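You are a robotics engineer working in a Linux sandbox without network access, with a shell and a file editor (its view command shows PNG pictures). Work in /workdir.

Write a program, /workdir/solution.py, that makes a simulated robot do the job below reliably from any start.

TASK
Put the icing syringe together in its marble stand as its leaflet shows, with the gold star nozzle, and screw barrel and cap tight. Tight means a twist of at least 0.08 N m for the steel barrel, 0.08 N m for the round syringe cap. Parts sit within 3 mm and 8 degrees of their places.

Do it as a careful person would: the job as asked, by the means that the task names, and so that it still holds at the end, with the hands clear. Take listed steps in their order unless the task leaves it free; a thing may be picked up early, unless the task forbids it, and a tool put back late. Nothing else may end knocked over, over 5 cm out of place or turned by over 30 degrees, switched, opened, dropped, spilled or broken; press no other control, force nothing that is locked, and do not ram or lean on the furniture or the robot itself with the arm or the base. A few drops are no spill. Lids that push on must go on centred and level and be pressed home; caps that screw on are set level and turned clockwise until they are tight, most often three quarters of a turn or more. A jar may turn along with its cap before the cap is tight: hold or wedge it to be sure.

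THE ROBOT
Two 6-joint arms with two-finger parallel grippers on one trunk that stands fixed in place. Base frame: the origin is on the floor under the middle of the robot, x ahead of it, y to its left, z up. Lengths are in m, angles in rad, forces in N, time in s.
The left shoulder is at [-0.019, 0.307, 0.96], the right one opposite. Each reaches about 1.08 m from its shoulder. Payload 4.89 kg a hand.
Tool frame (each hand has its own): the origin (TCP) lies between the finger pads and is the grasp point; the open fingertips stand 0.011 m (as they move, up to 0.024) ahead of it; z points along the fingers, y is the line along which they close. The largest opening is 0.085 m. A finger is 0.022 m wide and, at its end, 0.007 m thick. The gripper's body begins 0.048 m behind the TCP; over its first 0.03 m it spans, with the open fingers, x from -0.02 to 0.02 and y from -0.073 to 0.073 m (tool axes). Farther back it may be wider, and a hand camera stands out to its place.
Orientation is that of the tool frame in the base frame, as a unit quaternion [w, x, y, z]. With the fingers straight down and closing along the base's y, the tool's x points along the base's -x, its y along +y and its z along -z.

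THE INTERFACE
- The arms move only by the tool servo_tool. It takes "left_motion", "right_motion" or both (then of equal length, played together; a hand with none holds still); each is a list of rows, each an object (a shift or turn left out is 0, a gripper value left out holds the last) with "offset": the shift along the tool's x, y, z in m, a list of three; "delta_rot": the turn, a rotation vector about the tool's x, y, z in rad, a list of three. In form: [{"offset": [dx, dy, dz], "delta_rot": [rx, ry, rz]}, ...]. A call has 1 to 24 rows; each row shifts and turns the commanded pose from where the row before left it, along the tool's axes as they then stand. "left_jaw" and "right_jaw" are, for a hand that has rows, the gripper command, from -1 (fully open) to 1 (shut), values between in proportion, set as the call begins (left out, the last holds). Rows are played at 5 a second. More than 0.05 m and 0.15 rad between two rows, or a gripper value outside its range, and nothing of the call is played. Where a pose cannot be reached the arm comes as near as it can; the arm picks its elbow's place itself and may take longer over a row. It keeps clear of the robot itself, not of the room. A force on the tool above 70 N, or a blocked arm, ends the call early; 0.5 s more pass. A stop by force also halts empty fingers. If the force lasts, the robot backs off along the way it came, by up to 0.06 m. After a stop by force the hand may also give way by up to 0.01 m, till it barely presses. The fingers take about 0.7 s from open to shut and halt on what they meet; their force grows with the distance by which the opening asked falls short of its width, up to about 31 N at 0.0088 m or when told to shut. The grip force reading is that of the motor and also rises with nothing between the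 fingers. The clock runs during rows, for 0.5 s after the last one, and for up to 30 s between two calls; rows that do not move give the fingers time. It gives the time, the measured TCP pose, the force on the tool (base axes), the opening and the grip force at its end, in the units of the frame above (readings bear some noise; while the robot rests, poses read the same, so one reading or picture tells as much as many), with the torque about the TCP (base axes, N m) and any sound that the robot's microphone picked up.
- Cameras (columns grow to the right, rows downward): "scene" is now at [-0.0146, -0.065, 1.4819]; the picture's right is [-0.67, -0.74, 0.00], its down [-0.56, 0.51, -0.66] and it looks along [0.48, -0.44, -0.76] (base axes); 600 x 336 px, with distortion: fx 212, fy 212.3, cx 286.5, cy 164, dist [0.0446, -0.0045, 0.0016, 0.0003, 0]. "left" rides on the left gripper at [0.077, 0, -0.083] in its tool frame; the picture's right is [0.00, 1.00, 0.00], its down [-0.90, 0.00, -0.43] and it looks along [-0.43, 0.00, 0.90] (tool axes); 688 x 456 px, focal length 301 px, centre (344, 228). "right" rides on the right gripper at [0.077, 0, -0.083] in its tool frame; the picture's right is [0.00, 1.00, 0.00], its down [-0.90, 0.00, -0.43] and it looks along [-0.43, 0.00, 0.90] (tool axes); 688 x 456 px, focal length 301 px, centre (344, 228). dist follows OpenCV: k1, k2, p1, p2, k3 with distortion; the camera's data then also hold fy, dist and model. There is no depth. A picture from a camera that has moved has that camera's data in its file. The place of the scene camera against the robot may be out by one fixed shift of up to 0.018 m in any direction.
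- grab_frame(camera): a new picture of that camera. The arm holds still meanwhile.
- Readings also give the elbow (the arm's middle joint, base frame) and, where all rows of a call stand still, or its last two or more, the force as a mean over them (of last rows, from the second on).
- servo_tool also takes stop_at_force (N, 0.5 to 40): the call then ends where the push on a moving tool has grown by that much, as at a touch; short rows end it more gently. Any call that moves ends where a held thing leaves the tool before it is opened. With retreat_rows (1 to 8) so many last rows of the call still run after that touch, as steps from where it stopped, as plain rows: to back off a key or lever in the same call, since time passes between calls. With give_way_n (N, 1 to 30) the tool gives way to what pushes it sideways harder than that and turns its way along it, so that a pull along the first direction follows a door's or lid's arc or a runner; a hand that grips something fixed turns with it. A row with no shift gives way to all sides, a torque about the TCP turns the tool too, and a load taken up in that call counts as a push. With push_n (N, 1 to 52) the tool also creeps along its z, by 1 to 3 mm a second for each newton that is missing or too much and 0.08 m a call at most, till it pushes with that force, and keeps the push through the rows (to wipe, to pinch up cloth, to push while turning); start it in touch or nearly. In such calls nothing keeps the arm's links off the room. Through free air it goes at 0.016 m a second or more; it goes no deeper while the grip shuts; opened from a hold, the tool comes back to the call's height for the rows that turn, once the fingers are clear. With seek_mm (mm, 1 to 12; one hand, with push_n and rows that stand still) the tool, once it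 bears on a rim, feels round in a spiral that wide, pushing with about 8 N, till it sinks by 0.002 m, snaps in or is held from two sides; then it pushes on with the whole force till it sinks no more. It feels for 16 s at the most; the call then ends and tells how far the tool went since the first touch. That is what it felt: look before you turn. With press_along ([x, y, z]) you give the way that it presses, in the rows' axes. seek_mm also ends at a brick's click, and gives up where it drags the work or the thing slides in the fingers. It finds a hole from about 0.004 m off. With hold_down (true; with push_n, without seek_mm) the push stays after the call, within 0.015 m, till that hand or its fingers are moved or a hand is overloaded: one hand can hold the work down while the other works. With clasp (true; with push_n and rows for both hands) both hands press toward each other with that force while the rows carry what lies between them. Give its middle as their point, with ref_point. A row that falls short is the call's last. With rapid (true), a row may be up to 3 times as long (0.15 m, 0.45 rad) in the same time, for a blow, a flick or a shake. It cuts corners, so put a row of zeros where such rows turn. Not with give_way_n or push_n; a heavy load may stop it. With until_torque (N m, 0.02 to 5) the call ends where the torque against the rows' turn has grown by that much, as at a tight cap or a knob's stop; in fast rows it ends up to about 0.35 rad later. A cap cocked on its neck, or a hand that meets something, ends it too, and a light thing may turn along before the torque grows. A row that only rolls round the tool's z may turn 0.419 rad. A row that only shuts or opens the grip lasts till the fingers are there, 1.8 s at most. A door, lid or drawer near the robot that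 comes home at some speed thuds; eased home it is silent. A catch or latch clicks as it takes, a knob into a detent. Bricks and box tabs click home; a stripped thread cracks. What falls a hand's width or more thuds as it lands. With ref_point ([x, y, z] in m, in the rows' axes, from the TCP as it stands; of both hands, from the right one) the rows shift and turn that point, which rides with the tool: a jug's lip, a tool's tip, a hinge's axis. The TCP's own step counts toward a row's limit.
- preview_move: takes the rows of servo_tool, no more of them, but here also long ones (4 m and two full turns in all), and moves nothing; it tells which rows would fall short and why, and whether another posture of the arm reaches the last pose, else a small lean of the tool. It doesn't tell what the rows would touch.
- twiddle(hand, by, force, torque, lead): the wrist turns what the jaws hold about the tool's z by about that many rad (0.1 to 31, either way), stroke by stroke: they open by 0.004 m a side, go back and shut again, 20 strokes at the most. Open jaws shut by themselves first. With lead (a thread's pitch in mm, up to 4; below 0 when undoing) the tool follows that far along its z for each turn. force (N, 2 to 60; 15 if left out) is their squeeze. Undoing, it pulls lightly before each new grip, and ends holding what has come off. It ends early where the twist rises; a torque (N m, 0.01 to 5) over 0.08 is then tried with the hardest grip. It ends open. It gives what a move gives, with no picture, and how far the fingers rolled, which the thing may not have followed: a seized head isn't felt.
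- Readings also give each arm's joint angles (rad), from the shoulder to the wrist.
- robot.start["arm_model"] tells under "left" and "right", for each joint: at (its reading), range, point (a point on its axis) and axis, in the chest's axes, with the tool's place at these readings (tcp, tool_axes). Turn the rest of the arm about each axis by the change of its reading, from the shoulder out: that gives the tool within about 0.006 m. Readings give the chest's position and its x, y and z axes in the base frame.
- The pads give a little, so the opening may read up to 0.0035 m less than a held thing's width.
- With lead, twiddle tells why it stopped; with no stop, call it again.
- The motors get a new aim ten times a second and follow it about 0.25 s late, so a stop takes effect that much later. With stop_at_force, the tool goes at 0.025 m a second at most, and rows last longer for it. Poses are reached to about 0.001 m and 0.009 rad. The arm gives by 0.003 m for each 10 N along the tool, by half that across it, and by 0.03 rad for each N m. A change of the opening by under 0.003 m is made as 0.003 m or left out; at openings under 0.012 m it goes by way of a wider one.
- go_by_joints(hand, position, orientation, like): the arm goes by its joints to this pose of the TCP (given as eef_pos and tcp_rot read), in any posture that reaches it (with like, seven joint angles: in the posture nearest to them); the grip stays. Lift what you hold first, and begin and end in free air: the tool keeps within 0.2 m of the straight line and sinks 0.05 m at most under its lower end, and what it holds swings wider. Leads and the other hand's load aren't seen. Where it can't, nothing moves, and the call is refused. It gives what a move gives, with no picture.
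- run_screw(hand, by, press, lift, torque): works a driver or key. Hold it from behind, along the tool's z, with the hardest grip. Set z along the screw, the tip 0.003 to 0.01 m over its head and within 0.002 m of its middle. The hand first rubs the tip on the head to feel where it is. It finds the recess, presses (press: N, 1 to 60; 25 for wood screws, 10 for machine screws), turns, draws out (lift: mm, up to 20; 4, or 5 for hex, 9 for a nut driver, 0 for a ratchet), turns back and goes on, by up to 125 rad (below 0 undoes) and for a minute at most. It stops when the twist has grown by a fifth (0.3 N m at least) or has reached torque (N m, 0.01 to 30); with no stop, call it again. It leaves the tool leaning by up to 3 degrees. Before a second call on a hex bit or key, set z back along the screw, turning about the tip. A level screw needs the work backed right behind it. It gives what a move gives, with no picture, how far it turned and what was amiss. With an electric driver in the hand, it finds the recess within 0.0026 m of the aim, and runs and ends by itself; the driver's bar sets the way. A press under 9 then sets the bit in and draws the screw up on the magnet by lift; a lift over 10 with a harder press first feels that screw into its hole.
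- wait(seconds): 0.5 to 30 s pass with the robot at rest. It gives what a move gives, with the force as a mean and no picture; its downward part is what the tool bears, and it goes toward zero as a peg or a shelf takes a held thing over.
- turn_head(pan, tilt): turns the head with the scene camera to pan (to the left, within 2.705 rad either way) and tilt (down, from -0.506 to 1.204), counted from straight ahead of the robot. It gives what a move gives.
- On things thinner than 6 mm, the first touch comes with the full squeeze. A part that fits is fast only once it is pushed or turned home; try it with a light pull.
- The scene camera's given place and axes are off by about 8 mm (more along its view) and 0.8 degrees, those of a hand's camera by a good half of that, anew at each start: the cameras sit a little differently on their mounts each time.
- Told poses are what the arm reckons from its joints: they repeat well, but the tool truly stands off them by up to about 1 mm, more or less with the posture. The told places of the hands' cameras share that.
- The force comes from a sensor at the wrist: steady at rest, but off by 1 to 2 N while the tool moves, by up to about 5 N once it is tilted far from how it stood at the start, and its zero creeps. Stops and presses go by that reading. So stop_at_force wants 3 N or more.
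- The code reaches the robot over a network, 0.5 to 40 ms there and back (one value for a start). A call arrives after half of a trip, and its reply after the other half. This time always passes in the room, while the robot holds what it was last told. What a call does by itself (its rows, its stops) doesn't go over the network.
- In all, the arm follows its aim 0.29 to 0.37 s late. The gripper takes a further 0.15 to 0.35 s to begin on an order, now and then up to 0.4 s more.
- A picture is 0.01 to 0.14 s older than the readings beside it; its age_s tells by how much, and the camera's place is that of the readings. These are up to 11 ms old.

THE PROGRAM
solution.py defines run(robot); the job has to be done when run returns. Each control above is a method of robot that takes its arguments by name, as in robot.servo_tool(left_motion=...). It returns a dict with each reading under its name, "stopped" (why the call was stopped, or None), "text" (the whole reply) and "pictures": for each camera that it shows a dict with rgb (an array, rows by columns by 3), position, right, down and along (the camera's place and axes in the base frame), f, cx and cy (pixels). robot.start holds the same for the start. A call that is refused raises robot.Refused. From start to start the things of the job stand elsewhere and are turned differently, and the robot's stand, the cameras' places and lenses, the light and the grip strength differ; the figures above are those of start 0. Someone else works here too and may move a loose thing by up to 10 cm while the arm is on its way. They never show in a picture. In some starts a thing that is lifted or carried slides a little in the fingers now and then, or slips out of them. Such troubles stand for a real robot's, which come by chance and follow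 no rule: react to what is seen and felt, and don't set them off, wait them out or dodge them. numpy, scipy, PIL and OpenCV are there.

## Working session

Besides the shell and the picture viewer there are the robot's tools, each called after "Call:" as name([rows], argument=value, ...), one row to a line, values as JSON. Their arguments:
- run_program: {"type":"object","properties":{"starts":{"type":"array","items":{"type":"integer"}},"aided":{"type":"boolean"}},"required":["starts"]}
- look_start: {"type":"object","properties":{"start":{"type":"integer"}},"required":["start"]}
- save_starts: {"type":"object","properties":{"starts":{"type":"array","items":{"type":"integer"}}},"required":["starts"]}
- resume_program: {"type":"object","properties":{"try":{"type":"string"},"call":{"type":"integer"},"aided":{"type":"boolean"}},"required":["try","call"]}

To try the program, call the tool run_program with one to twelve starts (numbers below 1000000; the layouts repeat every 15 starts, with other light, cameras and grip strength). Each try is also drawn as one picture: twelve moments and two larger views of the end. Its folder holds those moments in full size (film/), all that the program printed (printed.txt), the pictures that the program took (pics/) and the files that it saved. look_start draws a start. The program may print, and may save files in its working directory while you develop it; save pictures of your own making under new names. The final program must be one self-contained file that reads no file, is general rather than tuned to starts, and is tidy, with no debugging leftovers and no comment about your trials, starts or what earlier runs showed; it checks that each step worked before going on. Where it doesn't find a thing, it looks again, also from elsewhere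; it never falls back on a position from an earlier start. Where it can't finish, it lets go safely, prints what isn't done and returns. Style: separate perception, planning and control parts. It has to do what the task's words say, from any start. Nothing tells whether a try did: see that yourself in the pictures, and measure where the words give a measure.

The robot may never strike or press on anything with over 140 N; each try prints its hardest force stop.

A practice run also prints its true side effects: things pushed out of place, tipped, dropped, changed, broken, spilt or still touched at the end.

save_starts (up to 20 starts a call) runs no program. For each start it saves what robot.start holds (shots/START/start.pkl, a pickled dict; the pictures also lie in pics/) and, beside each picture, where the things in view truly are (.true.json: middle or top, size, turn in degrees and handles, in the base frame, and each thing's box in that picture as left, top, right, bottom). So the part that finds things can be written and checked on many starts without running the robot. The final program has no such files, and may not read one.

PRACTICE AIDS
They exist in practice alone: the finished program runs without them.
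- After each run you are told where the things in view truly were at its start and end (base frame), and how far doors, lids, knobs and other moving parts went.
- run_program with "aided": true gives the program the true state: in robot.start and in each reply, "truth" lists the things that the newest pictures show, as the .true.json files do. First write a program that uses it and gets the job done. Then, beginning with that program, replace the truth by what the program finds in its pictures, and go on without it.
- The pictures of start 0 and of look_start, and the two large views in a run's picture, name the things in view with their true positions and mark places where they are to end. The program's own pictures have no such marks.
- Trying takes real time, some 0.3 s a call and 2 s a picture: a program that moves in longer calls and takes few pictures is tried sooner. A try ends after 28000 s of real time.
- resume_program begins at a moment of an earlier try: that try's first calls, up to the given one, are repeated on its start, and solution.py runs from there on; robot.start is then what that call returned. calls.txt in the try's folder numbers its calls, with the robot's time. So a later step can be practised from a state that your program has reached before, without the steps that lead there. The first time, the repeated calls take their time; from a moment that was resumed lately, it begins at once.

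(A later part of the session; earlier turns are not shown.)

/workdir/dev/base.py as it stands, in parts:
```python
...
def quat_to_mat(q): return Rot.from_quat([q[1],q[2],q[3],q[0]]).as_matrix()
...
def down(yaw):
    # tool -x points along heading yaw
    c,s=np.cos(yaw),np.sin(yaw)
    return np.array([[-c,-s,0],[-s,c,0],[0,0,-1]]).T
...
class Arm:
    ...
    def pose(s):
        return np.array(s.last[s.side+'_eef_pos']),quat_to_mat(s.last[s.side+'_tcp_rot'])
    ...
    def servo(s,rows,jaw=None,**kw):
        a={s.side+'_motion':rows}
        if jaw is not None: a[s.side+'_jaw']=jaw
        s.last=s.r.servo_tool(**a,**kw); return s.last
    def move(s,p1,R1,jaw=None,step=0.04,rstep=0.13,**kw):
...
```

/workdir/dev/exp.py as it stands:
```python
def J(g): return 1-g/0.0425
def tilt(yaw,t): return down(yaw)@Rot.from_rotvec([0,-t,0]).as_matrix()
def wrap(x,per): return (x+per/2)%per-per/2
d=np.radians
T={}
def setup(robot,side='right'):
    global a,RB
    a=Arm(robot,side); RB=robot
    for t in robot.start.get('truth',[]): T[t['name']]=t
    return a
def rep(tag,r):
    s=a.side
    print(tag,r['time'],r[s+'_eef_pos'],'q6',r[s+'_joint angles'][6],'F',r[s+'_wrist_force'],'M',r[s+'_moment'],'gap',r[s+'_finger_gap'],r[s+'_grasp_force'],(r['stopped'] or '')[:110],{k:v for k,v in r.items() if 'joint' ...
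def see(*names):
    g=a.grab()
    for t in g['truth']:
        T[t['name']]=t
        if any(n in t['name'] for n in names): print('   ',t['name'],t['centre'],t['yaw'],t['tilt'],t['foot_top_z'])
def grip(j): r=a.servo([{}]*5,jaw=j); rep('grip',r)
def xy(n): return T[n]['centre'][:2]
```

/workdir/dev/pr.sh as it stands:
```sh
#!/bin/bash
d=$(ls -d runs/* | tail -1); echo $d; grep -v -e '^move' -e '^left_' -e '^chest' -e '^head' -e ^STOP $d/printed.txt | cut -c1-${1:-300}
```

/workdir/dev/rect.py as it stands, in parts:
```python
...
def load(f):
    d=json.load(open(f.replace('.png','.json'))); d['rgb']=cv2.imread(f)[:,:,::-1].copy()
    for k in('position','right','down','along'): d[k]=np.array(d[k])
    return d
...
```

View /workdir/pics/m.jpg

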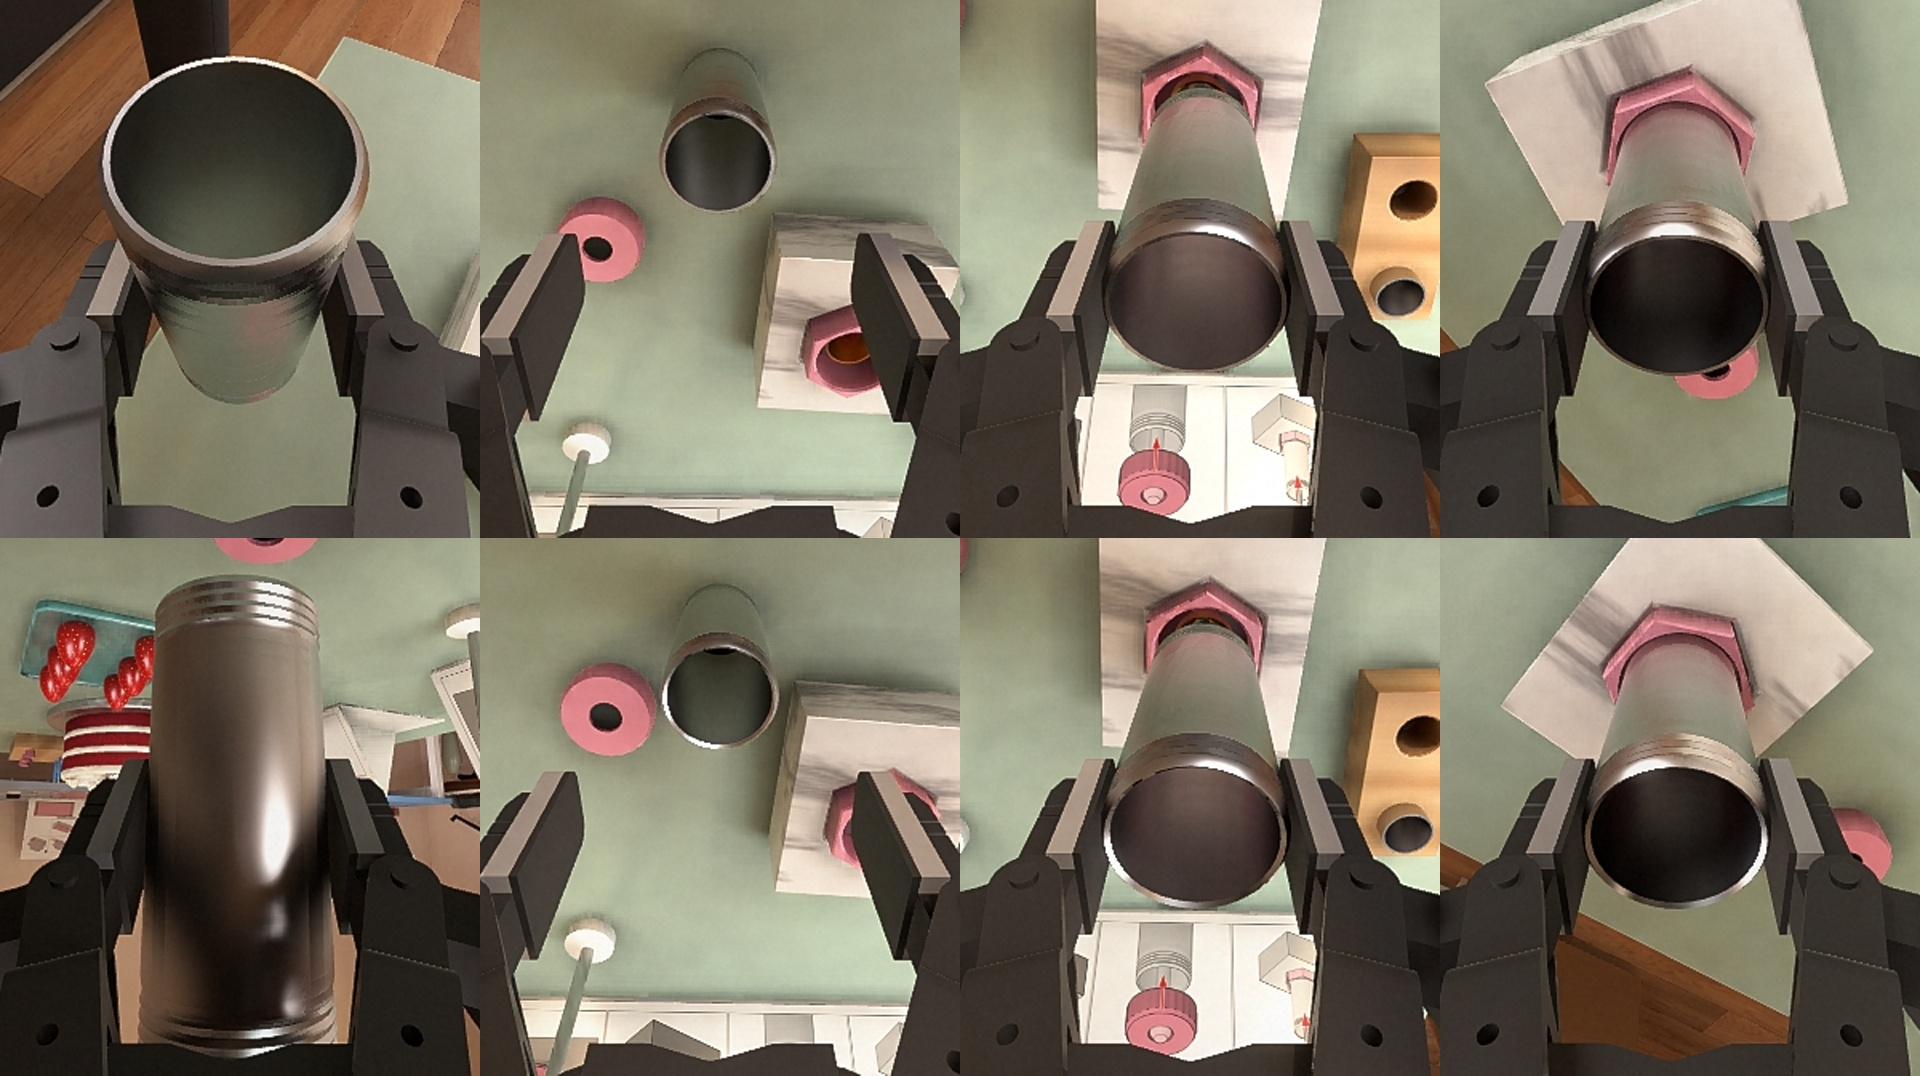

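```bash
cd /workdir; grep -n "66.8" runs/007_start5/calls.txt; cat dev/base.py dev/exp.py > solution.py; cat >> solution.py <<'EOF'
def screw(name,lead,n=40):
    tot=0
    for i in range(n):
        q6=a.last['right_joint angles'][6]
        if q6>2.4:
            p,R=a.pose(); g=a.last['right_finger_gap']; grip(J(g+0.012))
            a.servo([{'delta_rot':[0,0,-0.4]}]*12); grip(1)
        r=a.servo([{'delta_rot':[0,0,0.04],'offset':[0,0,0.04*lead/6.283]}]*12,until_torque=0.06); tot+=r['right_joint angles'][6]-(q6 if q6<=2.4 else q6-4.8); rep('turn %.2f'%tot,r)
        if r['stopped']: break
    for i in range(14):
        r=a.servo([{'delta_rot':[0,0,0.03]},{},{}]); rep('fine',r)
        if i%4==0: see(name,'stand','collar')
    see(name,'stand','collar')
def run(robot):
    a=setup(robot); S=[0.567,-0.481]
    r=a.servo([{'delta_rot':[0,0,0.1]}]*5,push_n=6,until_torque=0.15); rep('turn',r)
    screw('barrel',0.003)
    grip(J(0.06)); p,R=a.pose(); a.move(p+[0,0,0.06],R); a.move(p+[0,0,0.06],down(0))
    n='plunger'; T[n]={'centre':[0.72,-0.669,0.809]}
    for i in range(2): a.move(xy(n)+[0.95],down(0),jaw=J(0.04)); see(n)
    a.move(xy(n)+[0.882],down(0),step=0.02); grip(1)
    a.move(xy(n)+[1.05],down(0),step=0.02); see('stand',n); S=xy('marble syringe stand')
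    a.move(S+[1.05],down(0)); see(n)
    a.move(S+[1.035],down(0))
    r=a.move(S+[0.92],down(0),stop_at_force=4,step=0.005); rep('plunger in',r); see(n)
    grip(J(0.04)); a.move(S+[1.0],down(0)); see(n)
    n='round syringe cap'; T[n]={'centre':[0.52,-0.635,0.749]}
    a.move(xy(n)+[1.0],down(0),jaw=J(0.07))
    for i in range(2): a.move(xy(n)+[0.83],down(0)); see(n)
    a.move(xy(n)+[0.764],down(0),step=0.02); grip(1)
    a.move(xy(n)+[0.98],down(0),step=0.02); a.move(S+[0.98],down(0)); see(n,'plunger')
    a.move(S+[0.96],down(0))
    r=a.move(S+[0.88],down(0),stop_at_force=5,step=0.004); rep('cap on',r); see(n,'plunger')
    r=a.servo([{'delta_rot':[0,0,0.1]}]*5,push_n=6,until_torque=0.15); rep('turn',r)
    screw('cap',0.003)
    grip(J(0.07)); p,R=a.pose(); a.move(p+[0,0,0.1],R); see('')
EOF
```

```text
54:54 66.8 s servo_tool
55:55 66.8 s grab_frame
```

Call:
resume_program(try="runs/007_start5", call=54, aided=true)

```text
start 5: the program ran to its end; ended at 297 s after 124 calls; force stops 0; side effects: none; picture: runs/008_start5/film.png
truly, at the start (base frame, m): marble syringe stand middle [0.567, -0.481, 0.765], turned 175.0 degrees; six-sided collar middle [0.429, -0.379, 0.754], turned 151.0 degrees; star nozzle middle [0.534, -0.374, 0.759], turned -85.0 degrees; plunger middle [0.72, -0.669, 0.809], turned 23.0 degrees; steel barrel middle [0.423, -0.559, 0.762], turned -61.0 degrees; round syringe cap middle [0.52, -0.635, 0.749], turned 180.0 degrees; nozzle block middle [0.655, -0.36, 0.758], turned -90.0 degrees; plain nozzle middle [0.685, -0.36, 0.767], turned -90.0 degrees; hulled strawberry middle [0.465, -0.821, 0.761], turned -90.0 degrees; hulled strawberry middle [0.525, -0.821, 0.761], turned 120.0 degrees
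truly, at the end (base frame, m): marble syringe stand middle [0.567, -0.481, 0.765], turned 170.0 degrees; six-sided collar middle [0.567, -0.481, 0.79], turned 167.0 degrees; plunger middle [0.568, -0.481, 0.86], turned 18.0 degrees; steel barrel middle [0.567, -0.481, 0.833], turned -66.0 degrees; round syringe cap middle [0.567, -0.481, 0.881], turned -6.0 degrees; plain nozzle middle [0.685, -0.36, 0.767], turned -90.0 degrees; nozzle block middle [0.655, -0.36, 0.758], turned -90.0 degrees; icing syringe leaflet middle [0.894, -0.564, 0.873], turned -91.0 degrees; hulled strawberry middle [0.525, -0.821, 0.761], turned 120.0 degrees; hulled strawberry middle [0.465, -0.821, 0.761], turned -90.0 degrees
, 0.881] 9.0 0 [0.872, 0.891]
fine 283.6 [0.5671, -0.4816, 0.8973] q6 -0.689 F [-0.1, -0.4, 0.0] M [0.02, 0.04, 0.1] gap 0.0533 38.2  {}
fine 284.9 [0.5671, -0.4816, 0.8973] q6 -0.658 F [0.3, 0.5, 0.0] M [-0.07, 0.07, 0.11] gap 0.0533 38.3  {}
fine 286.1 [0.5672, -0.4817, 0.8973] q6 -0.632 F [0.0, -0.2, 0.0] M [0.01, 0.04, 0.15] gap 0.0533 38.4  {}
fine 287.3 [0.5671, -0.4817, 0.8973] q6 -0.599 F [-0.2, -0.2, 0.2] M [0.0, 0.0, 0.14] gap 0.0533 38.2  {}
    marble syringe stand [0.567, -0.481, 0.765] 175.0 0 [0.74, 0.79]
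    six-sided collar [0.567, -0.481, 0.79] 172.0 0 [0.776, 0.804]
    round syringe cap [0.568, -0.481, 0.881] 2.0 0 [0.872, 0.891]
fine 288.6 [0.5671, -0.4816, 0.8972] q6 -0.572 F [-0.2, 0.0, 0.1] M [-0.01, 0.0, 0.15] gap 0.0533 38.5  {}
fine 289.8 [0.567, -0.4816, 0.8972] q6 -0.546 F [-0.3, 0.0, -0.1] M [-0.01, 0.0, 0.27] gap 0.0533 38.2  {}
fine 291.0 [0.5672, -0.4815, 0.8972] q6 -0.522 F [-0.2, 0.3, -0.4] M [-0.06, 0.02, 0.56] gap 0.0533 38.3  {}
fine 292.2 [0.5672, -0.4813, 0.8972] q6 -0.494 F [0.5, 0.7, -0.1] M [-0.09, 0.09, 0.58] gap 0.0533 38.3  {}
    marble syringe stand [0.567, -0.481, 0.765] 173.0 0 [0.74, 0.79]
    six-sided collar [0.567, -0.481, 0.79] 169.0 0 [0.776, 0.804]
    round syringe cap [0.568, -0.481, 0.881] -4.0 0 [0.872, 0.891]
fine 293.5 [0.5676, -0.4813, 0.8972] q6 -0.459 F [-1.9, 1.7, 0.5] M [0.06, 0.04, 0.49] gap 0.0533 38.6  {}
    marble syringe stand [0.567, -0.481, 0.765] 171.0 0 [0.74, 0.79]
    six-sided collar [0.568, -0.481, 0.79] 167.0 0 [0.776, 0.804]
    round syringe cap [0.568, -0.481, 0.881] -6.0 0 [0.871, 0.891]
grip 295.8 [0.5676, -0.4814, 0.8973] q6 -0.442 F [0.0, 0.3, -0.6] M [-0.06, 0.01, 0.0] gap 0.0701 0.0  {}
move [ 0.5676 -0.4814  0.9973] err [-0.3 -0.7 -0.4] [ 0.    -0.002 -0.   ] t 297.0
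    marble syringe stand [0.567, -0.481, 0.765] 170.0 0 [0.74, 0.79]
    six-sided collar [0.567, -0.481, 0.79] 167.0 0 [0.776, 0.804]
    star nozzle [0.567, -0.48, 0.771] -89.0 0 [0.752, 0.791]
    plunger [0.568, -0.481, 0.86] 18.0 0 [0.791, 0.929]
    steel barrel [0.567, -0.481, 0.833] -66.0 0 [0.78, 0.885]
    round syringe cap [0.567, -0.481, 0.881] -6.0 0 [0.872, 0.891]
    plain nozzle [0.685, -0.36, 0.767] -90.0 0 [0.748, 0.787]
    nozzle block [0.655, -0.36, 0.758] -90.0 0 [0.74, 0.776]
    icing syringe leaflet [0.894, -0.564, 0.873] -91.0 0 [0.74, 1.005]
    hulled strawberry [0.525, -0.821, 0.761] 120.0 0 [0.744, 0.778]
    hulled strawberry [0.465, -0.821, 0.761] -90.0 0 [0.744, 0.778]
```

```bash
cd /workdir; dev/pr.sh 160 | sed -e 's/stopped in row/ST/' -e 's/{}//'
```

```text
runs/008_start5
turn 66.7 [0.5672, -0.4809, 0.8901] q6 0.12 F [-1.0, -0.4, 5.0] M [-0.16, 0.18, 0.03] gap 0.0431 36.8  
turn 0.48 69.8 [0.5672, -0.4812, 0.8899] q6 0.597 F [-0.5, -0.3, 4.9] M [-0.12, 0.19, -0.01] gap 0.0431 37.2  
turn 0.96 73.6 [0.5671, -0.4814, 0.8898] q6 1.08 F [-0.2, -0.5, 4.8] M [-0.13, 0.27, 0.01] gap 0.0431 36.7  
turn 1.44 76.6 [0.5671, -0.4802, 0.8897] q6 1.564 F [-1.5, -2.0, 4.8] M [0.15, 0.27, 0.0] gap 0.0431 36.7  
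turn 1.92 79.6 [0.5668, -0.4805, 0.8894] q6 2.035 F [-1.3, -0.4, 3.3] M [0.18, 0.14, 0.0] gap 0.0431 37.3  
turn 2.39 84.3 [0.5669, -0.4803, 0.8892] q6 2.512 F [-0.6, -0.4, 2.7] M [0.17, 0.22, 0.03] gap 0.0431 37.4  
grip 86.7 [0.567, -0.4804, 0.8892] q6 2.513 F [0.4, -0.6, -0.3] M [0.07, 0.05, 0.01] gap 0.0555 0.0  
grip 91.8 [0.5671, -0.4804, 0.8877] q6 -2.286 F [-0.4, -0.2, 0.2] M [0.03, -0.05, -0.01] gap 0.0437 38.7  
turn 2.88 96.0 [0.5669, -0.4805, 0.8875] q6 -1.801 F [0.2, -0.1, -0.1] M [0.01, 0.04, 0.0] gap 0.0437 37.9  
turn 3.36 99.4 [0.567, -0.4807, 0.8873] q6 -1.323 F [0.9, -0.3, -0.4] M [0.01, 0.13, 0.02] gap 0.0437 38.7  
turn 3.83 102.4 [0.5674, -0.4807, 0.8871] q6 -0.848 F [0.1, 0.2, -0.6] M [-0.04, 0.03, -0.01] gap 0.0437 38.6  
turn 4.31 106.7 [0.5674, -0.481, 0.8876] q6 -0.372 F [-0.1, -0.2, -0.5] M [0.03, -0.03, 0.0] gap 0.0437 38.2  
turn 4.80 110.1 [0.5674, -0.4806, 0.8875] q6 0.117 F [0.3, -0.3, -0.4] M [0.01, 0.04, 0.02] gap 0.0437 38.7  
turn 5.27 113.1 [0.5676, -0.4808, 0.8874] q6 0.595 F [-0.2, -0.4, -1.1] M [0.05, -0.01, 0.03] gap 0.0437 38.5  
turn 5.75 116.1 [0.5674, -0.4809, 0.887] q6 1.073 F [0.0, -0.5, -0.8] M [0.07, 0.03, 0.0] gap 0.0437 38.0  
turn 6.23 120.3 [0.5677, -0.481, 0.8871] q6 1.553 F [0.1, -1.4, -0.3] M [0.04, 0.11, 0.03] gap 0.0437 38.3  
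turn 6.71 123.4 [0.5676, -0.4811, 0.8872] q6 2.032 F [0.3, -0.4, -0.4] M [0.05, 0.03, 0.02] gap 0.0437 38.4  
turn 7.19 126.4 [0.5677, -0.4808, 0.887] q6 2.512 F [0.0, -0.3, -0.9] M [0.0, 0.03, 0.02] gap 0.0437 38.8  
grip 128.4 [0.5675, -0.4809, 0.888] q6 2.51 F [0.0, -0.7, -1.0] M [0.08, 0.02, 0.0] gap 0.0561 0.1  
grip 133.5 [0.5671, -0.4809, 0.888] q6 -2.288 F [0.4, -0.1, -0.2] M [0.01, 0.09, 0.01] gap 0.044 37.9  
turn 7.67 136.5 [0.5671, -0.4809, 0.8878] q6 -1.81 F [0.8, 0.3, -0.4] M [-0.07, 0.1, 0.02] gap 0.044 38.4  
turn 8.15 139.5 [0.5672, -0.481, 0.8875] q6 -1.33 F [0.9, -0.1, -0.5] M [0.01, 0.15, 0.03] gap 0.044 38.0  
turn 8.63 142.6 [0.5672, -0.4808, 0.8874] q6 -0.853 F [0.5, 0.0, 0.4] M [-0.02, 0.09, 0.05] gap 0.044 37.7  
turn 8.74 143.9 [0.5672, -0.4808, 0.8873] q6 -0.744 F [0.4, -0.3, -0.1] M [0.03, 0.07, 0.01] gap 0.044 38.6 ST 4 (right hand): the torque grew by th
fine 145.1 [0.5673, -0.4808, 0.8873] q6 -0.721 F [0.6, -0.6, -0.3] M [0.06, 0.11, 0.08] gap 0.044 38.5  
    marble syringe stand [0.567, -0.481, 0.765] 175.0 0 [0.74, 0.79]
    six-sided collar [0.567, -0.481, 0.79] 172.0 0 [0.776, 0.804]
    steel barrel [0.567, -0.481, 0.833] -48.0 0 [0.78, 0.885]
fine 146.4 [0.5673, -0.4808, 0.8873] q6 -0.688 F [0.0, -0.3, -0.4] M [0.02, 0.03, 0.11] gap 0.044 38.6  
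fine 147.6 [0.5673, -0.4808, 0.8873] q6 -0.665 F [0.3, -0.2, -0.4] M [0.0, 0.07, 0.12] gap 0.044 38.1  
fine 148.8 [0.5673, -0.4808, 0.8873] q6 -0.632 F [-0.1, 0.6, -0.1] M [-0.11, 0.01, 0.14] gap 0.044 37.7  
fine 150.1 [0.5673, -0.4808, 0.8873] q6 -0.604 F [0.8, -0.3, -0.5] M [0.01, 0.14, 0.13] gap 0.044 38.5  
    marble syringe stand [0.567, -0.481, 0.765] 175.0 0 [0.74, 0.79]
    six-sided collar [0.567, -0.481, 0.79] 172.0 0 [0.776, 0.804]
    steel barrel [0.567, -0.481, 0.833] -54.0 0 [0.78, 0.885]
fine 151.3 [0.5673, -0.4808, 0.8873] q6 -0.572 F [0.9, -0.1, -0.2] M [0.01, 0.16, 0.15] gap 0.044 38.6  
fine 152.6 [0.5673, -0.4809, 0.8873] q6 -0.541 F [0.4, -0.5, -0.8] M [0.04, 0.08, 0.14] gap 0.044 38.2  
fine 153.8 [0.5673, -0.4809, 0.8873] q6 -0.513 F [0.3, -0.1, 0.0] M [0.0, 0.06, 0.16] gap 0.044 37.9  
fine 155.0 [0.5673, -0.4809, 0.8872] q6 -0.48 F [-0.3, -0.6, 0.2] M [0.06, 0.01, 0.16] gap 0.044 38.0  
    marble syringe stand [0.567, -0.481, 0.765] 175.0 0 [0.74, 0.79]
    six-sided collar [0.567, -0.481, 0.79] 172.0 0 [0.776, 0.804]
    steel barrel [0.567, -0.481, 0.833] -61.0 0 [0.78, 0.885]
fine 156.3 [0.5673, -0.4809, 0.8872] q6 -0.464 F [0.4, -0.7, -0.6] M [0.05, 0.07, 0.46] gap 0.044 39.2  
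fine 157.5 [0.5674, -0.4809, 0.8872] q6 -0.431 F [0.7, 0.1, -0.5] M [-0.05, 0.1, 0.41] gap 0.044 38.1  
fine 158.7 [0.5674, -0.4809, 0.8872] q6 -0.396 F [0.3, -0.5, -0.4] M [0.04, 0.03, 0.32] gap 0.0437 37.5  
fine 159.9 [0.5675, -0.4809, 0.8872] q6 -0.365 F [-0.4, -0.2, -0.4] M [0.0, -0.03, 0.19] gap 0.0437 37.9  
    marble syringe stand [0.567, -0.481, 0.765] 175.0 0 [0.74, 0.79]
    six-sided collar [0.567, -0.481, 0.79] 172.0 0 [0.776, 0.804]
    steel barrel [0.567, -0.481, 0.833] -62.0 0 [0.78, 0.885]
fine 161.2 [0.5675, -0.4809, 0.8873] q6 -0.332 F [0.7, -0.2, 0.2] M [0.0, 0.1, 0.18] gap 0.0437 36.9  
    marble syringe stand [0.567, -0.481, 0.765] 175.0 0 [0.74, 0.79]
    six-sided collar [0.567, -0.481, 0.79] 172.0 0 [0.776, 0.804]
    steel barrel [0.567, -0.481, 0.833] -62.0 0 [0.78, 0.885]
grip 163.3 [0.5675, -0.4809, 0.8873] q6 -0.332 F [0.5, 0.0, 0.3] M [-0.02, 0.08, 0.0] gap 0.0605 0.1  
    plunger [0.72, -0.669, 0.809] 23.0 0 [0.74, 0.878]
    plunger [0.72, -0.669, 0.809] 23.0 0 [0.74, 0.878]
grip 171.7 [0.7194, -0.6682, 0.8811] q6 -0.553 F [0.7, -0.6, -0.5] M [0.08, 0.11, -0.01] gap 0.0155 39.1  
    marble syringe stand [0.567, -0.481, 0.765] 175.0 0 [0.74, 0.79]
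    plunger [0.72, -0.669, 0.979] 22.0 0 [0.91, 1.048]
    plunger [0.569, -0.481, 0.975] 22.0 1 [0.906, 1.045]
plunger in 182.3 [0.5674, -0.4814, 0.9319] q6 -0.387 F [-0.1, -0.3, 0.6] M [-0.04, -0.07, 0.02] gap 0.0155 39.4 ST 24 (right hand): the force on the
    plunger [0.568, -0.481, 0.86] 22.0 0 [0.791, 0.929]
grip 184.4 [0.5674, -0.4814, 0.932] q6 -0.387 F [-0.6, 0.0, -0.3] M [-0.02, -0.08, 0.03] gap 0.0403 0.2  
    plunger [0.567, -0.482, 0.86] 22.0 0 [0.791, 0.929]
    round syringe cap [0.52, -0.635, 0.749] 180.0 0 [0.74, 0.759]
    round syringe cap [0.52, -0.635, 0.749] 180.0 0 [0.74, 0.759]
grip 193.1 [0.5199, -0.636, 0.7646] q6 -0.707 F [0.0, -1.0, -0.2] M [0.14, 0.02, 0.01] gap 0.0539 38.5  
    plunger [0.567, -0.482, 0.86] 22.0 0 [0.791, 0.929]
    round syringe cap [0.567, -0.481, 0.965] 180.0 0 [0.955, 0.974]
cap on 202.2 [0.5669, -0.4814, 0.9008] q6 -0.382 F [0.1, 0.4, 1.1] M [-0.07, 0.06, 0.01] gap 0.0539 38.2 ST 18 (right hand): the force on the tool c
    plunger [0.568, -0.482, 0.86] 23.0 0 [0.791, 0.929]
    round syringe cap [0.567, -0.482, 0.886] 179.0 0 [0.876, 0.895]
turn 203.9 [0.5671, -0.481, 0.9004] q6 0.12 F [-0.7, 1.2, 4.8] M [-0.1, 0.11, 0.02] gap 0.0539 38.6  
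turn 0.48 206.9 [0.567, -0.4811, 0.9005] q6 0.597 F [-0.1, 0.6, 5.0] M [0.0, 0.16, 0.04] gap 0.0539 38.9  
turn 0.96 209.9 [0.5669, -0.4811, 0.9003] q6 1.077 F [-0.7, 0.1, 4.7] M [-0.16, 0.21, 0.03] gap 0.0539 39.0  
turn 1.44 213.0 [0.5672, -0.4807, 0.9] q6 1.559 F [-0.6, 0.4, 4.2] M [-0.03, 0.12, 0.04] gap 0.0539 38.2  
turn 1.92 216.0 [0.5674, -0.4809, 0.8994] q6 2.035 F [-1.0, -0.5, 2.3] M [0.06, -0.06, 0.03] gap 0.0539 39.2  
turn 2.40 219.0 [0.5673, -0.4809, 0.8991] q6 2.515 F [-0.1, 0.0, 3.1] M [-0.02, 0.08, 0.03] gap 0.0539 38.5  
grip 221.1 [0.5673, -0.4808, 0.8982] q6 2.515 F [0.4, 0.4, 0.0] M [-0.07, 0.08, 0.01] gap 0.066 0.0  
grip 226.3 [0.5674, -0.4809, 0.8979] q6 -2.285 F [0.0, 0.8, 0.1] M [-0.12, 0.01, 0.02] gap 0.0536 39.0  
turn 2.87 229.3 [0.5671, -0.4809, 0.8977] q6 -1.806 F [-0.4, 0.0, -0.1] M [-0.02, -0.05, 0.02] gap 0.0536 38.8  
turn 3.35 232.3 [0.5672, -0.4809, 0.8976] q6 -1.326 F [-0.5, -0.7, -0.6] M [0.08, -0.08, 0.02] gap 0.0536 38.6  
turn 3.83 235.5 [0.5675, -0.4812, 0.8978] q6 -0.846 F [0.0, -0.2, -0.2] M [-0.01, 0.02, 0.01] gap 0.0536 38.6  
turn 4.31 239.3 [0.5675, -0.4813, 0.8978] q6 -0.37 F [-0.8, 0.1, -0.1] M [-0.02, -0.09, 0.01] gap 0.0536 38.4  
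turn 4.79 242.8 [0.5674, -0.4818, 0.8969] q6 0.112 F [-0.5, -0.2, -0.4] M [0.04, -0.02, 0.02] gap 0.0536 38.3  
turn 5.28 245.8 [0.5676, -0.4817, 0.8971] q6 0.595 F [-0.5, -0.4, -0.3] M [-0.06, 0.05, 0.0] gap 0.0536 38.8  
turn 5.76 250.0 [0.5676, -0.4819, 0.8968] q6 1.075 F [0.1, -0.8, -0.5] M [0.05, 0.1, 0.02] gap 0.0536 39.5  
turn 6.23 253.1 [0.5675, -0.4819, 0.8973] q6 1.55 F [0.1, 0.3, 0.1] M [-0.07, 0.04, 0.01] gap 0.0536 38.7  
turn 6.71 256.1 [0.5675, -0.4818, 0.8974] q6 2.028 F [0.2, 0.5, 0.1] M [-0.16, 0.12, 0.01] gap 0.0536 38.5  
turn 7.19 259.2 [0.5674, -0.4817, 0.8974] q6 2.513 F [-0.5, -0.4, 0.0] M [-0.03, 0.0, 0.01] gap 0.0536 38.9  
grip 261.3 [0.5674, -0.4816, 0.8974] q6 2.513 F [0.7, 0.1, 0.1] M [0.0, 0.11, 0.0] gap 0.0657 0.3  
grip 266.3 [0.5673, -0.4817, 0.8979] q6 -2.292 F [-0.9, 0.0, -0.7] M [-0.02, -0.1, 0.01] gap 0.0533 38.8  
turn 7.67 269.4 [0.5671, -0.4816, 0.8977] q6 -1.812 F [0.2, 0.5, -0.6] M [-0.13, 0.06, 0.01] gap 0.0533 38.5  
turn 8.15 272.8 [0.5672, -0.4818, 0.8976] q6 -1.333 F [0.3, -0.2, -0.6] M [0.01, 0.07, 0.0] gap 0.0533 38.6  
turn 8.61 276.2 [0.5676, -0.4818, 0.8975] q6 -0.866 F [0.4, -0.1, 0.0] M [-0.06, 0.09, -0.02] gap 0.0533 38.7 ST 12 (right hand): the torque grew by
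fine 277.4 [0.5675, -0.4817, 0.8974] q6 -0.841 F [-0.6, 0.9, -0.6] M [-0.11, -0.02, 0.06] gap 0.0533 38.5  
    marble syringe stand [0.567, -0.481, 0.765] 175.0 0 [0.74, 0.79]
    six-sided collar [0.567, -0.481, 0.79] 172.0 1 [0.776, 0.804]
    round syringe cap [0.568, -0.481, 0.881] 16.0 1 [0.872, 0.891]
fine 278.7 [0.5674, -0.4817, 0.8974] q6 -0.805 F [0.1, -0.4, -0.1] M [0.02, 0.06, 0.08] gap 0.0533 38.2  
fine 279.9 [0.5674, -0.4817, 0.8974] q6 -0.782 F [0.3, 0.4, -0.5] M [-0.09, 0.08, 0.09] gap 0.0533 38.2  
fine 281.1 [0.5673, -0.4816, 0.8974] q6 -0.749 F [-1.0, -0.1, 0.0] M [-0.01, -0.1, 0.08] gap 0.0533 38.3  
fine 282.4 [0.5672, -0.4816, 0.8973] q6 -0.723 F [0.0, -0.1, 0.0] M [0.0, 0.05, 0.12] gap 0.0533 38.5  
    marble syringe stand [0.567, -0.481, 0.765] 175.0 0 [0.74, 0.79]
    six-sided collar [0.567, -0.481, 0.79] 172.0 0 [0.776, 0.804]
    round syringe cap [0.568, -0.481, 0.881] 9.0 0 [0.872, 0.891]
fine 283.6 [0.5671, -0.4816, 0.8973] q6 -0.689 F [-0.1, -0.4, 0.0] M [0.02, 0.04, 0.1] gap 0.0533 38.2  
fine 284.9 [0.5671, -0.4816, 0.8973] q6 -0.658 F [0.3, 0.5, 0.0] M [-0.07, 0.07, 0.11] gap 0.0533 38.3  
fine 286.1 [0.5672, -0.4817, 0.8973] q6 -0.632 F [0.0, -0.2, 0.0] M [0.01, 0.04, 0.15] gap 0.0533 38.4  
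fine 287.3 [0.5671, -0.4817, 0.8973] q6 -0.599 F [-0.2, -0.2, 0.2] M [0.0, 0.0, 0.14] gap 0.0533 38.2  
    marble syringe stand [0.567, -0.481, 0.765] 175.0 0 [0.74, 0.79]
    six-sided collar [0.567, -0.481, 0.79] 172.0 0 [0.776, 0.804]
    round syringe cap [0.568, -0.481, 0.881] 2.0 0 [0.872, 0.891]
fine 288.6 [0.5671, -0.4816, 0.8972] q6 -0.572 F [-0.2, 0.0, 0.1] M [-0.01, 0.0, 0.15] gap 0.0533 38.5  
fine 289.8 [0.567, -0.4816, 0.8972] q6 -0.546 F [-0.3, 0.0, -0.1] M [-0.01, 0.0, 0.27] gap 0.0533 38.2  
fine 291.0 [0.5672, -0.4815, 0.8972] q6 -0.522 F [-0.2, 0.3, -0.4] M [-0.06, 0.02, 0.56] gap 0.0533 38.3  
fine 292.2 [0.5672, -0.4813, 0.8972] q6 -0.494 F [0.5, 0.7, -0.1] M [-0.09, 0.09, 0.58] gap 0.0533 38.3  
    marble syringe stand [0.567, -0.481, 0.765] 173.0 0 [0.74, 0.79]
    six-sided collar [0.567, -0.481, 0.79] 169.0 0 [0.776, 0.804]
    round syringe cap [0.568, -0.481, 0.881] -4.0 0 [0.872, 0.891]
fine 293.5 [0.5676, -0.4813, 0.8972] q6 -0.459 F [-1.9, 1.7, 0.5] M [0.06, 0.04, 0.49] gap 0.0533 38.6  
    marble syringe stand [0.567, -0.481, 0.765] 171.0 0 [0.74, 0.79]
    six-sided collar [0.568, -0.481, 0.79] 167.0 0 [0.776, 0.804]
    round syringe cap [0.568, -0.481, 0.881] -6.0 0 [0.871, 0.891]
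grip 295.8 [0.5676, -0.4814, 0.8973] q6 -0.442 F [0.0, 0.3, -0.6] M [-0.06, 0.01, 0.0] gap 0.0701 0.0  
    marble syringe stand [0.567, -0.481, 0.765] 170.0 0 [0.74, 0.79]
    six-sided collar [0.567, -0.481, 0.79] 167.0 0 [0.776, 0.804]
    star nozzle [0.567, -0.48, 0.771] -89.0 0 [0.752, 0.791]
    plunger [0.568, -0.481, 0.86] 18.0 0 [0.791, 0.929]
    steel barrel [0.567, -0.481, 0.833] -66.0 0 [0.78, 0.885]
    round syringe cap [0.567, -0.481, 0.881] -6.0 0 [0.872, 0.891]
    plain nozzle [0.685, -0.36, 0.767] -90.0 0 [0.748, 0.787]
    nozzle block [0.655, -0.36, 0.758] -90.0 0 [0.74, 0.776]
    icing syringe leaflet [0.894, -0.564, 0.873] -91.0 0 [0.74, 1.005]
    hulled strawberry [0.525, -0.821, 0.761] 120.0 0 [0.744, 0.778]
    hulled strawberry [0.465, -0.821, 0.761] -90.0 0 [0.744, 0.778]
```

```bash
cd /workdir
python3 - <<'EOF'
import sys,pickle; sys.path.insert(0,'dev')
from base import *
for s in range(0,15,2):
    d=pickle.load(open(f'shots/{s}/start.pkl','rb'))
    for side in('left','right'):
        R=quat_to_mat(d[side+'_tcp_rot']); p=np.array(d[side+'_eef_pos']); c=d['pictures'][side]
        print(s,side,np.round(R.T@(c['position']-p),4),np.round(R.T@c['along'],3),np.round(R.T@c['right'],3),c['f'],c['cx'],c['cy'],c['rgb'].shape,c.get('dist'))
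    print('   scene',d['pictures']['scene']['f'],d['pictures']['scene']['rgb'].shape,d['pictures']['scene'].get('model'),d['arm_model']['right']['point'][0])
EOF
```

```text
0 left [ 0.0758 -0.0003 -0.0832] [-0.433 -0.001  0.902] [-0.001  1.     0.001] 300.6 344.0 228.0 (456, 688, 3) None
0 right [ 0.0765  0.0004 -0.0826] [-0.432 -0.001  0.902] [-0.  1.  0.] 300.6 344.0 228.0 (456, 688, 3) None
   scene 212.0 (336, 600, 3) radial [0.06, -0.42, 0.0]
2 left [ 0.0758 -0.0011 -0.0832] [-0.43   0.001  0.903] [ 0.     1.    -0.001] 300.6 344.0 228.0 (456, 688, 3) None
2 right [ 0.0761  0.0005 -0.0826] [-0.429  0.001  0.903] [-0.     1.    -0.001] 300.6 344.0 228.0 (456, 688, 3) None
   scene 247.2 (336, 600, 3) radial [0.06, -0.42, 0.0]
4 left [ 0.0785  0.0004 -0.0832] [-0.43  -0.002  0.903] [0.    1.    0.002] 300.6 344.0 228.0 (456, 688, 3) None
4 right [ 0.0773 -0.0007 -0.0826] [-0.43  -0.002  0.903] [-0.001  1.     0.001] 300.6 344.0 228.0 (456, 688, 3) None
   scene 220.2 (336, 600, 3) radial [0.06, -0.42, 0.0]
6 left [ 0.0775  0.0011 -0.0832] [-0.431  0.001  0.902] [ 0.002  1.    -0.001] 300.6 344.0 228.0 (456, 688, 3) None
6 right [ 0.0787 -0.0001 -0.0819] [-0.431  0.001  0.902] [ 0.001  1.    -0.001] 300.6 344.0 228.0 (456, 688, 3) None
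   scene 217.3 (336, 600, 3) radial [0.06, -0.42, 0.0]
8 left [ 0.0762 -0.0006 -0.0829] [-0.43  -0.003  0.903] [-0.002  1.     0.002] 300.6 344.0 228.0 (456, 688, 3) None
8 right [ 0.0763  0.0003 -0.0828] [-0.43  -0.001  0.903] [-0.001  1.     0.001] 300.6 344.0 228.0 (456, 688, 3) None
   scene 213.1 (336, 600, 3) radial [0.06, -0.42, 0.0]
10 left [ 0.0783 -0.0002 -0.0832] [-0.431  0.     0.902] [0.001 1.    0.   ] 300.6 344.0 228.0 (456, 688, 3) None
10 right [ 0.0771 -0.001  -0.0824] [-0.431  0.002  0.902] [ 0.002  1.    -0.001] 300.6 344.0 228.0 (456, 688, 3) None
   scene 219.6 (336, 600, 3) radial [0.06, -0.42, 0.0]
12 left [ 0.0776 -0.0001 -0.0832] [-0.43   0.001  0.903] [ 0.001  1.    -0.001] 300.6 344.0 228.0 (456, 688, 3) None
12 right [ 0.0771 -0.0007 -0.0829] [-0.431  0.001  0.902] [ 0.001  1.    -0.   ] 300.6 344.0 228.0 (456, 688, 3) None
   scene 237.9 (336, 600, 3) radial [0.06, -0.42, 0.0]
14 left [ 0.0774 -0.0013 -0.0832] [-0.431 -0.002  0.903] [-0.001  1.     0.001] 300.6 344.0 228.0 (456, 688, 3) None
14 right [ 0.076  -0.0005 -0.0827] [-0.43  -0.001  0.903] [-0.001  1.     0.001] 300.6 344.0 228.0 (456, 688, 3) None
   scene 279.0 (336, 600, 3) radial [0.06, -0.42, 0.0]
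```

```bash
mkdir -p /workdir/src; cd /workdir; cat > src/10_geometry.py <<'EOF'
"""Assembles the icing syringe in its marble stand, in the order of the leaflet:
collar, star nozzle, barrel (screwed tight), plunger, cap (screwed tight).

The file has five parts: geometry, perception, planning, control and the job itself.
Units are m, rad, N and s; frames are 4x4 matrices in the robot's base frame.
"""
import itertools
from dataclasses import dataclass, field

import cv2
import numpy as np
from scipy import ndimage
from scipy.optimize import least_squares
from scipy.spatial.transform import Rotation

# ======================================================================================
# GEOMETRY: frames, the arms, the gripper and the parts
# ======================================================================================

TABLE_Z = 0.74
UP = np.array([0.0, 0.0, 1.0])
FINGERS_DOWN = np.diag([-1.0, 1.0, -1.0])
FULL_GAP = 0.085


def unit(v):
    v = np.asarray(v, float)
    return v / np.maximum(np.linalg.norm(v, axis=-1, keepdims=True), 1e-12)


def wrap(angle, period=2 * np.pi):
    return (angle + period / 2) % period - period / 2


def heading(angle):
    return np.stack([np.cos(angle), np.sin(angle), np.zeros_like(angle)], -1)


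def frame(position=(0, 0, 0), rotation=np.eye(3)):
    """Builds one frame, or a stack of them."""
    position, rotation = np.asarray(position, float), np.asarray(rotation, float)
    out = np.zeros(np.broadcast_shapes(position.shape[:-1], rotation.shape[:-2]) + (4, 4))
    out[..., :3, :3], out[..., :3, 3], out[..., 3, 3] = rotation, position, 1.0
    return out


def invert(frames):
    back = np.swapaxes(frames[..., :3, :3], -1, -2)
    return frame(-np.einsum("...ij,...j->...i", back, frames[..., :3, 3]), back)


def carry(frames, points):
    """Points given in each of the frames, as seen from outside."""
    return points @ np.swapaxes(frames[..., :3, :3], -1, -2) + frames[..., None, :3, 3]


def turn(vector):
    vector = np.asarray(vector, float)
    return Rotation.from_rotvec(vector.reshape(-1, 3)).as_matrix().reshape(vector.shape + (3,))


def yawed(angle):
    return turn(np.multiply.outer(angle, UP))


def shifted(frames, shift):
    out = frames.copy()
    out[..., :3, 3] += shift
    return out


def difference(a, b):
    """Distance and angle between two frames."""
    return (np.linalg.norm(a[:3, 3] - b[:3, 3]),
            Rotation.from_matrix(a[:3, :3].T @ b[:3, :3]).magnitude())


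def tool_rotation(yaw, roll=0.0, pitch=0.0):
    """Fingers down with the camera looking toward yaw; pitch leans the fingers that way."""
    angles = np.stack(np.broadcast_arrays(yaw, roll, np.negative(pitch)), -1)
    matrices = Rotation.from_euler("ZXY", angles.reshape(-1, 3)).as_matrix()
    return matrices.reshape(angles.shape + (3,)) @ FINGERS_DOWN


def tool_angles(rotation):
    return Rotation.from_matrix(rotation @ FINGERS_DOWN).as_euler("ZXY") * [1, 1, -1]


class Kinematics:
    """Closed-form inverse kinematics of one arm, elbow up, from the robot's own model."""

    def __init__(self, start, side):
        model = start["arm_model"][side]
        point, axis = np.array(model["point"]), np.array(model["axis"])
        self.base = point[0] + start["chest position"]
        self.sign = axis[0][2]
        across = axis[1]
        in_plane = lambda v: np.linalg.norm(v - across * (v @ across))
        self.upper = in_plane(point[3] - point[1])
        self.fore = in_plane(point[4] - point[3])
        self.offset = (point[5] - point[0]) @ across
        self.wrist = abs((point[6] - point[5]) @ axis[5])
        self.hand = abs((np.array(model["tcp"]) - point[5]) @ axis[6])
        self.limits = np.array(model["range"])[[0, 1, 3, 4, 5, 6]]
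        self.limits += [[0.1, -0.1], [0.1, -0.1], [0.3, -0.17], [0.1, -0.1], [0, 0], [0.1, -0.1]]
        self.limits[4] = 0.35, np.pi - 0.35

    def solve(self, tools):
        """Joint angles, whether they are allowed, and the links' end points."""
        along, back = tools[..., :3, 2], -tools[..., :3, 0]
        wrist = tools[..., :3, 3] - self.hand * along
        reach = wrist - self.base
        radius = np.maximum(np.hypot(reach[..., 0], reach[..., 1]), abs(self.offset) + 1e-3)
        swing = np.arctan2(reach[..., 1], reach[..., 0]) - np.arcsin(self.offset / radius)
        out, across = heading(swing), heading(swing + np.pi / 2)
        link = unit(np.cross(along, across))
        dot = lambda a, b: np.sum(a * b, -1)
        far, high = dot(reach - self.wrist * link, out), (reach - self.wrist * link)[..., 2]
        cosine = (far ** 2 + high ** 2 - self.upper ** 2 - self.fore ** 2) / (2 * self.upper * self.fore)
        elbow = np.arccos(np.clip(cosine, -1, 1))
        lift = np.arctan2(far, high) - np.arctan2(self.fore * np.sin(elbow),
                                                  self.upper + self.fore * np.cos(elbow))
        joints = np.stack([
            self.sign * swing, lift, elbow,
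            lift + elbow + np.arctan2(link[..., 2], dot(link, out)),
            np.arccos(np.clip(self.sign * dot(along, across), -1, 1)),
            self.sign * np.arctan2(dot(np.cross(link, back), along), dot(link, back))], -1)
        allowed = np.all((joints >= self.limits[:, 0]) & (joints <= self.limits[:, 1]), -1)
        elbow_at = self.base + self.upper * (np.sin(lift)[..., None] * out + np.cos(lift)[..., None] * UP)
        knee = wrist - self.wrist * link
        return joints, allowed, np.stack([elbow_at, knee - self.offset * across, knee, wrist], -2)

    def coordinates(self, tool):
        """Position, yaw, roll and pitch, with the yaw counted as the last joint winds."""
        joints = self.solve(tool)[0]
        yaw, roll, pitch = tool_angles(tool[:3, :3])
        wound = self.sign * (joints[0] - joints[5])
        return np.array([*tool[:3, 3], wound + wrap(yaw - wound), roll, pitch])

    def path(self, tools, step=0.012, angle_step=0.07):
        """Closely spaced frames through the given ones."""
        knots = [self.coordinates(tool) for tool in tools]
        rows = [knots[0][None]]
        for a, b in zip(knots, knots[1:]):
            count = int(np.ceil(max(np.linalg.norm(b[:3] - a[:3]) / step,
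                                    np.abs(b[3:] - a[3:]).sum() / angle_step, 1)))
            rows.append(np.linspace(a, b, count + 1)[1:])
        rows = np.concatenate(rows)
        return frame(rows[:, :3], tool_rotation(*rows[:, 3:].T))


def tip_reach(gap):
    """How far the fingertips stand ahead of the TCP at this opening."""
    return np.interp(gap, [0, 0.017, 0.029, 0.042, 0.053, 0.0685, 0.085],
                     [0.024, 0.0244, 0.0238, 0.0223, 0.0203, 0.0168, 0.011])

EOF
cat > dev/collect.py <<'EOF'
import pickle
class Mover:
    def __init__(s,robot):
        s.r=robot; s.last=robot.start; s.k={a:Kinematics(robot.start,a) for a in('left','right')}; s.log=[]
    def tool(s,a):
        w,x,y,z=s.last[a+'_tcp_rot']; return frame(s.last[a+'_eef_pos'],Rotation.from_quat([x,y,z,w]).as_matrix())
    def go(s,a,*tools,jaw=None,step=0.045,astep=0.14,**kw):
        P=s.k[a].path([s.tool(a),*tools],step,astep)
        ok=s.k[a].solve(P)[1]
        if not ok[1:].all(): print('unreachable',ok.astype(int)); return False
        i=1
        while i<len(P):
            seg=np.concatenate([s.tool(a)[None],P[i:i+24]]); i+=24
            D=invert(seg[:-1])@seg[1:]
            rows=[{'offset':d[:3,3].tolist(),'delta_rot':Rotation.from_matrix(d[:3,:3]).as_rotvec().tolist()} for d in D]
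            k={a+'_motion':rows}
            if jaw is not None: k[a+'_jaw']=jaw
            s.last=s.r.servo_tool(**k,**kw)
            if s.last['stopped']: print('STOP',s.last['stopped']); return False
        e=difference(s.tool(a),tools[-1]); q=s.k[a].solve(s.tool(a))[0]; qq=np.array(s.last[a+'_joint angles'])[[0,1,3,4,5,6]]
        if e[0]>0.003 or abs(q-qq).max()>0.03: print('err',e,q-qq)
        return True
    def look(s,a,tag):
        g=s.r.grab_frame(camera=a); s.log.append(dict(tag=tag,side=a,pic=g['pictures'][a],tool=s.tool(a),gap=s.last[a+'_finger_gap'],truth=g.get('truth'),time=s.last['time'])); return g
def run(robot):
    m=Mover(robot); st=robot.start
    sc=st['pictures']['scene']; C=sc['position']+sc['along']*(TABLE_Z-sc['position'][2])/sc['along'][2]
    C=C+0.06*unit(C*[1,1,0])
    a=min(m.k,key=lambda a:np.linalg.norm((C-m.k[a].base)[:2])+(0.1 if a=='left' else 0)); o='left' if a=='right' else 'right'
    sg=m.k[o].sign; t=m.tool(o)
    m.go(o,shifted(t,[0,0,max(0,1.1-t[2,3])]),frame([0.36,-sg*0.62,1.12],tool_rotation(-sg*0.5)))
    t=m.tool(a); m.go(a,shifted(t,[0,0,max(0.001,1.06-t[2,3])]))
    h=np.arctan2(*(C-m.k[a].base)[1::-1]); e,u=heading(h),heading(h+np.pi/2)
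    for de,du,dy,ro,pi in((-0.12,0,0,0,0),(-0.22,0.18,-0.8,0,0.3),(-0.03,0.14,-1.7,0,-0.1),(-0.0,0.0,-2.4,0,-0.45),(-0.2,0,0,0,0.45),(-0.2,-0.2,0.8,0,0.25),(-0.03,-0.14,1.7,0,-0.1),(0,0,2.5,0,-0.4)):
        for k in range(8):
            p=C+(de-0.02*k)*e+du*u; p[2]=1.05
            T=frame(p,tool_rotation(h+dy,ro,pi))
            if m.k[a].solve(T)[1]: break
        if m.go(a,T): m.look(a,'survey')
    TT={}
    for l in [st]+m.log:
        for t in l['truth']: TT[t['name']]=t
    m.go(a,frame([*(C-0.15*e)[:2],1.05],tool_rotation(h)),frame([*(C-0.15*e)[:2],0.92],tool_rotation(h)))
    pl=np.array(TT['plunger']['centre'])
    for n in('marble syringe stand','six-sided collar','star nozzle','steel barrel','plunger','round syringe cap'):
        c=np.array(TT[n]['centre']); top=TT[n]['foot_top_z'][1]; hh=np.arctan2(*(c-m.k[a].base)[1::-1])
        z=top+0.07 if np.linalg.norm((c-pl)[:2])>0.14 else 0.93
        for dy in((0,-1.3,1.3) if 'stand' in n else (0,1.0)):
            for k in range(8):
                p=c-0.02*k*heading(hh); p[2]=z
                T=frame(p,tool_rotation(hh+dy)); Th=shifted(T,[0,0,0.93-z]); 
                if m.k[a].solve(Th)[1] and m.k[a].solve(T)[1]: break
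            t=m.tool(a)
            if m.go(a,shifted(t,[0,0,0.93-t[2,3]]),Th,T): m.look(a,n)
    for l in m.log: l['pic']=dict(l['pic'])
    pickle.dump(dict(start={k:v for k,v in st.items()},log=m.log,side=a),open('data.pkl','wb'))
EOF
cat src/10_geometry.py dev/collect.py > solution.py
```

```text
(no output)
```

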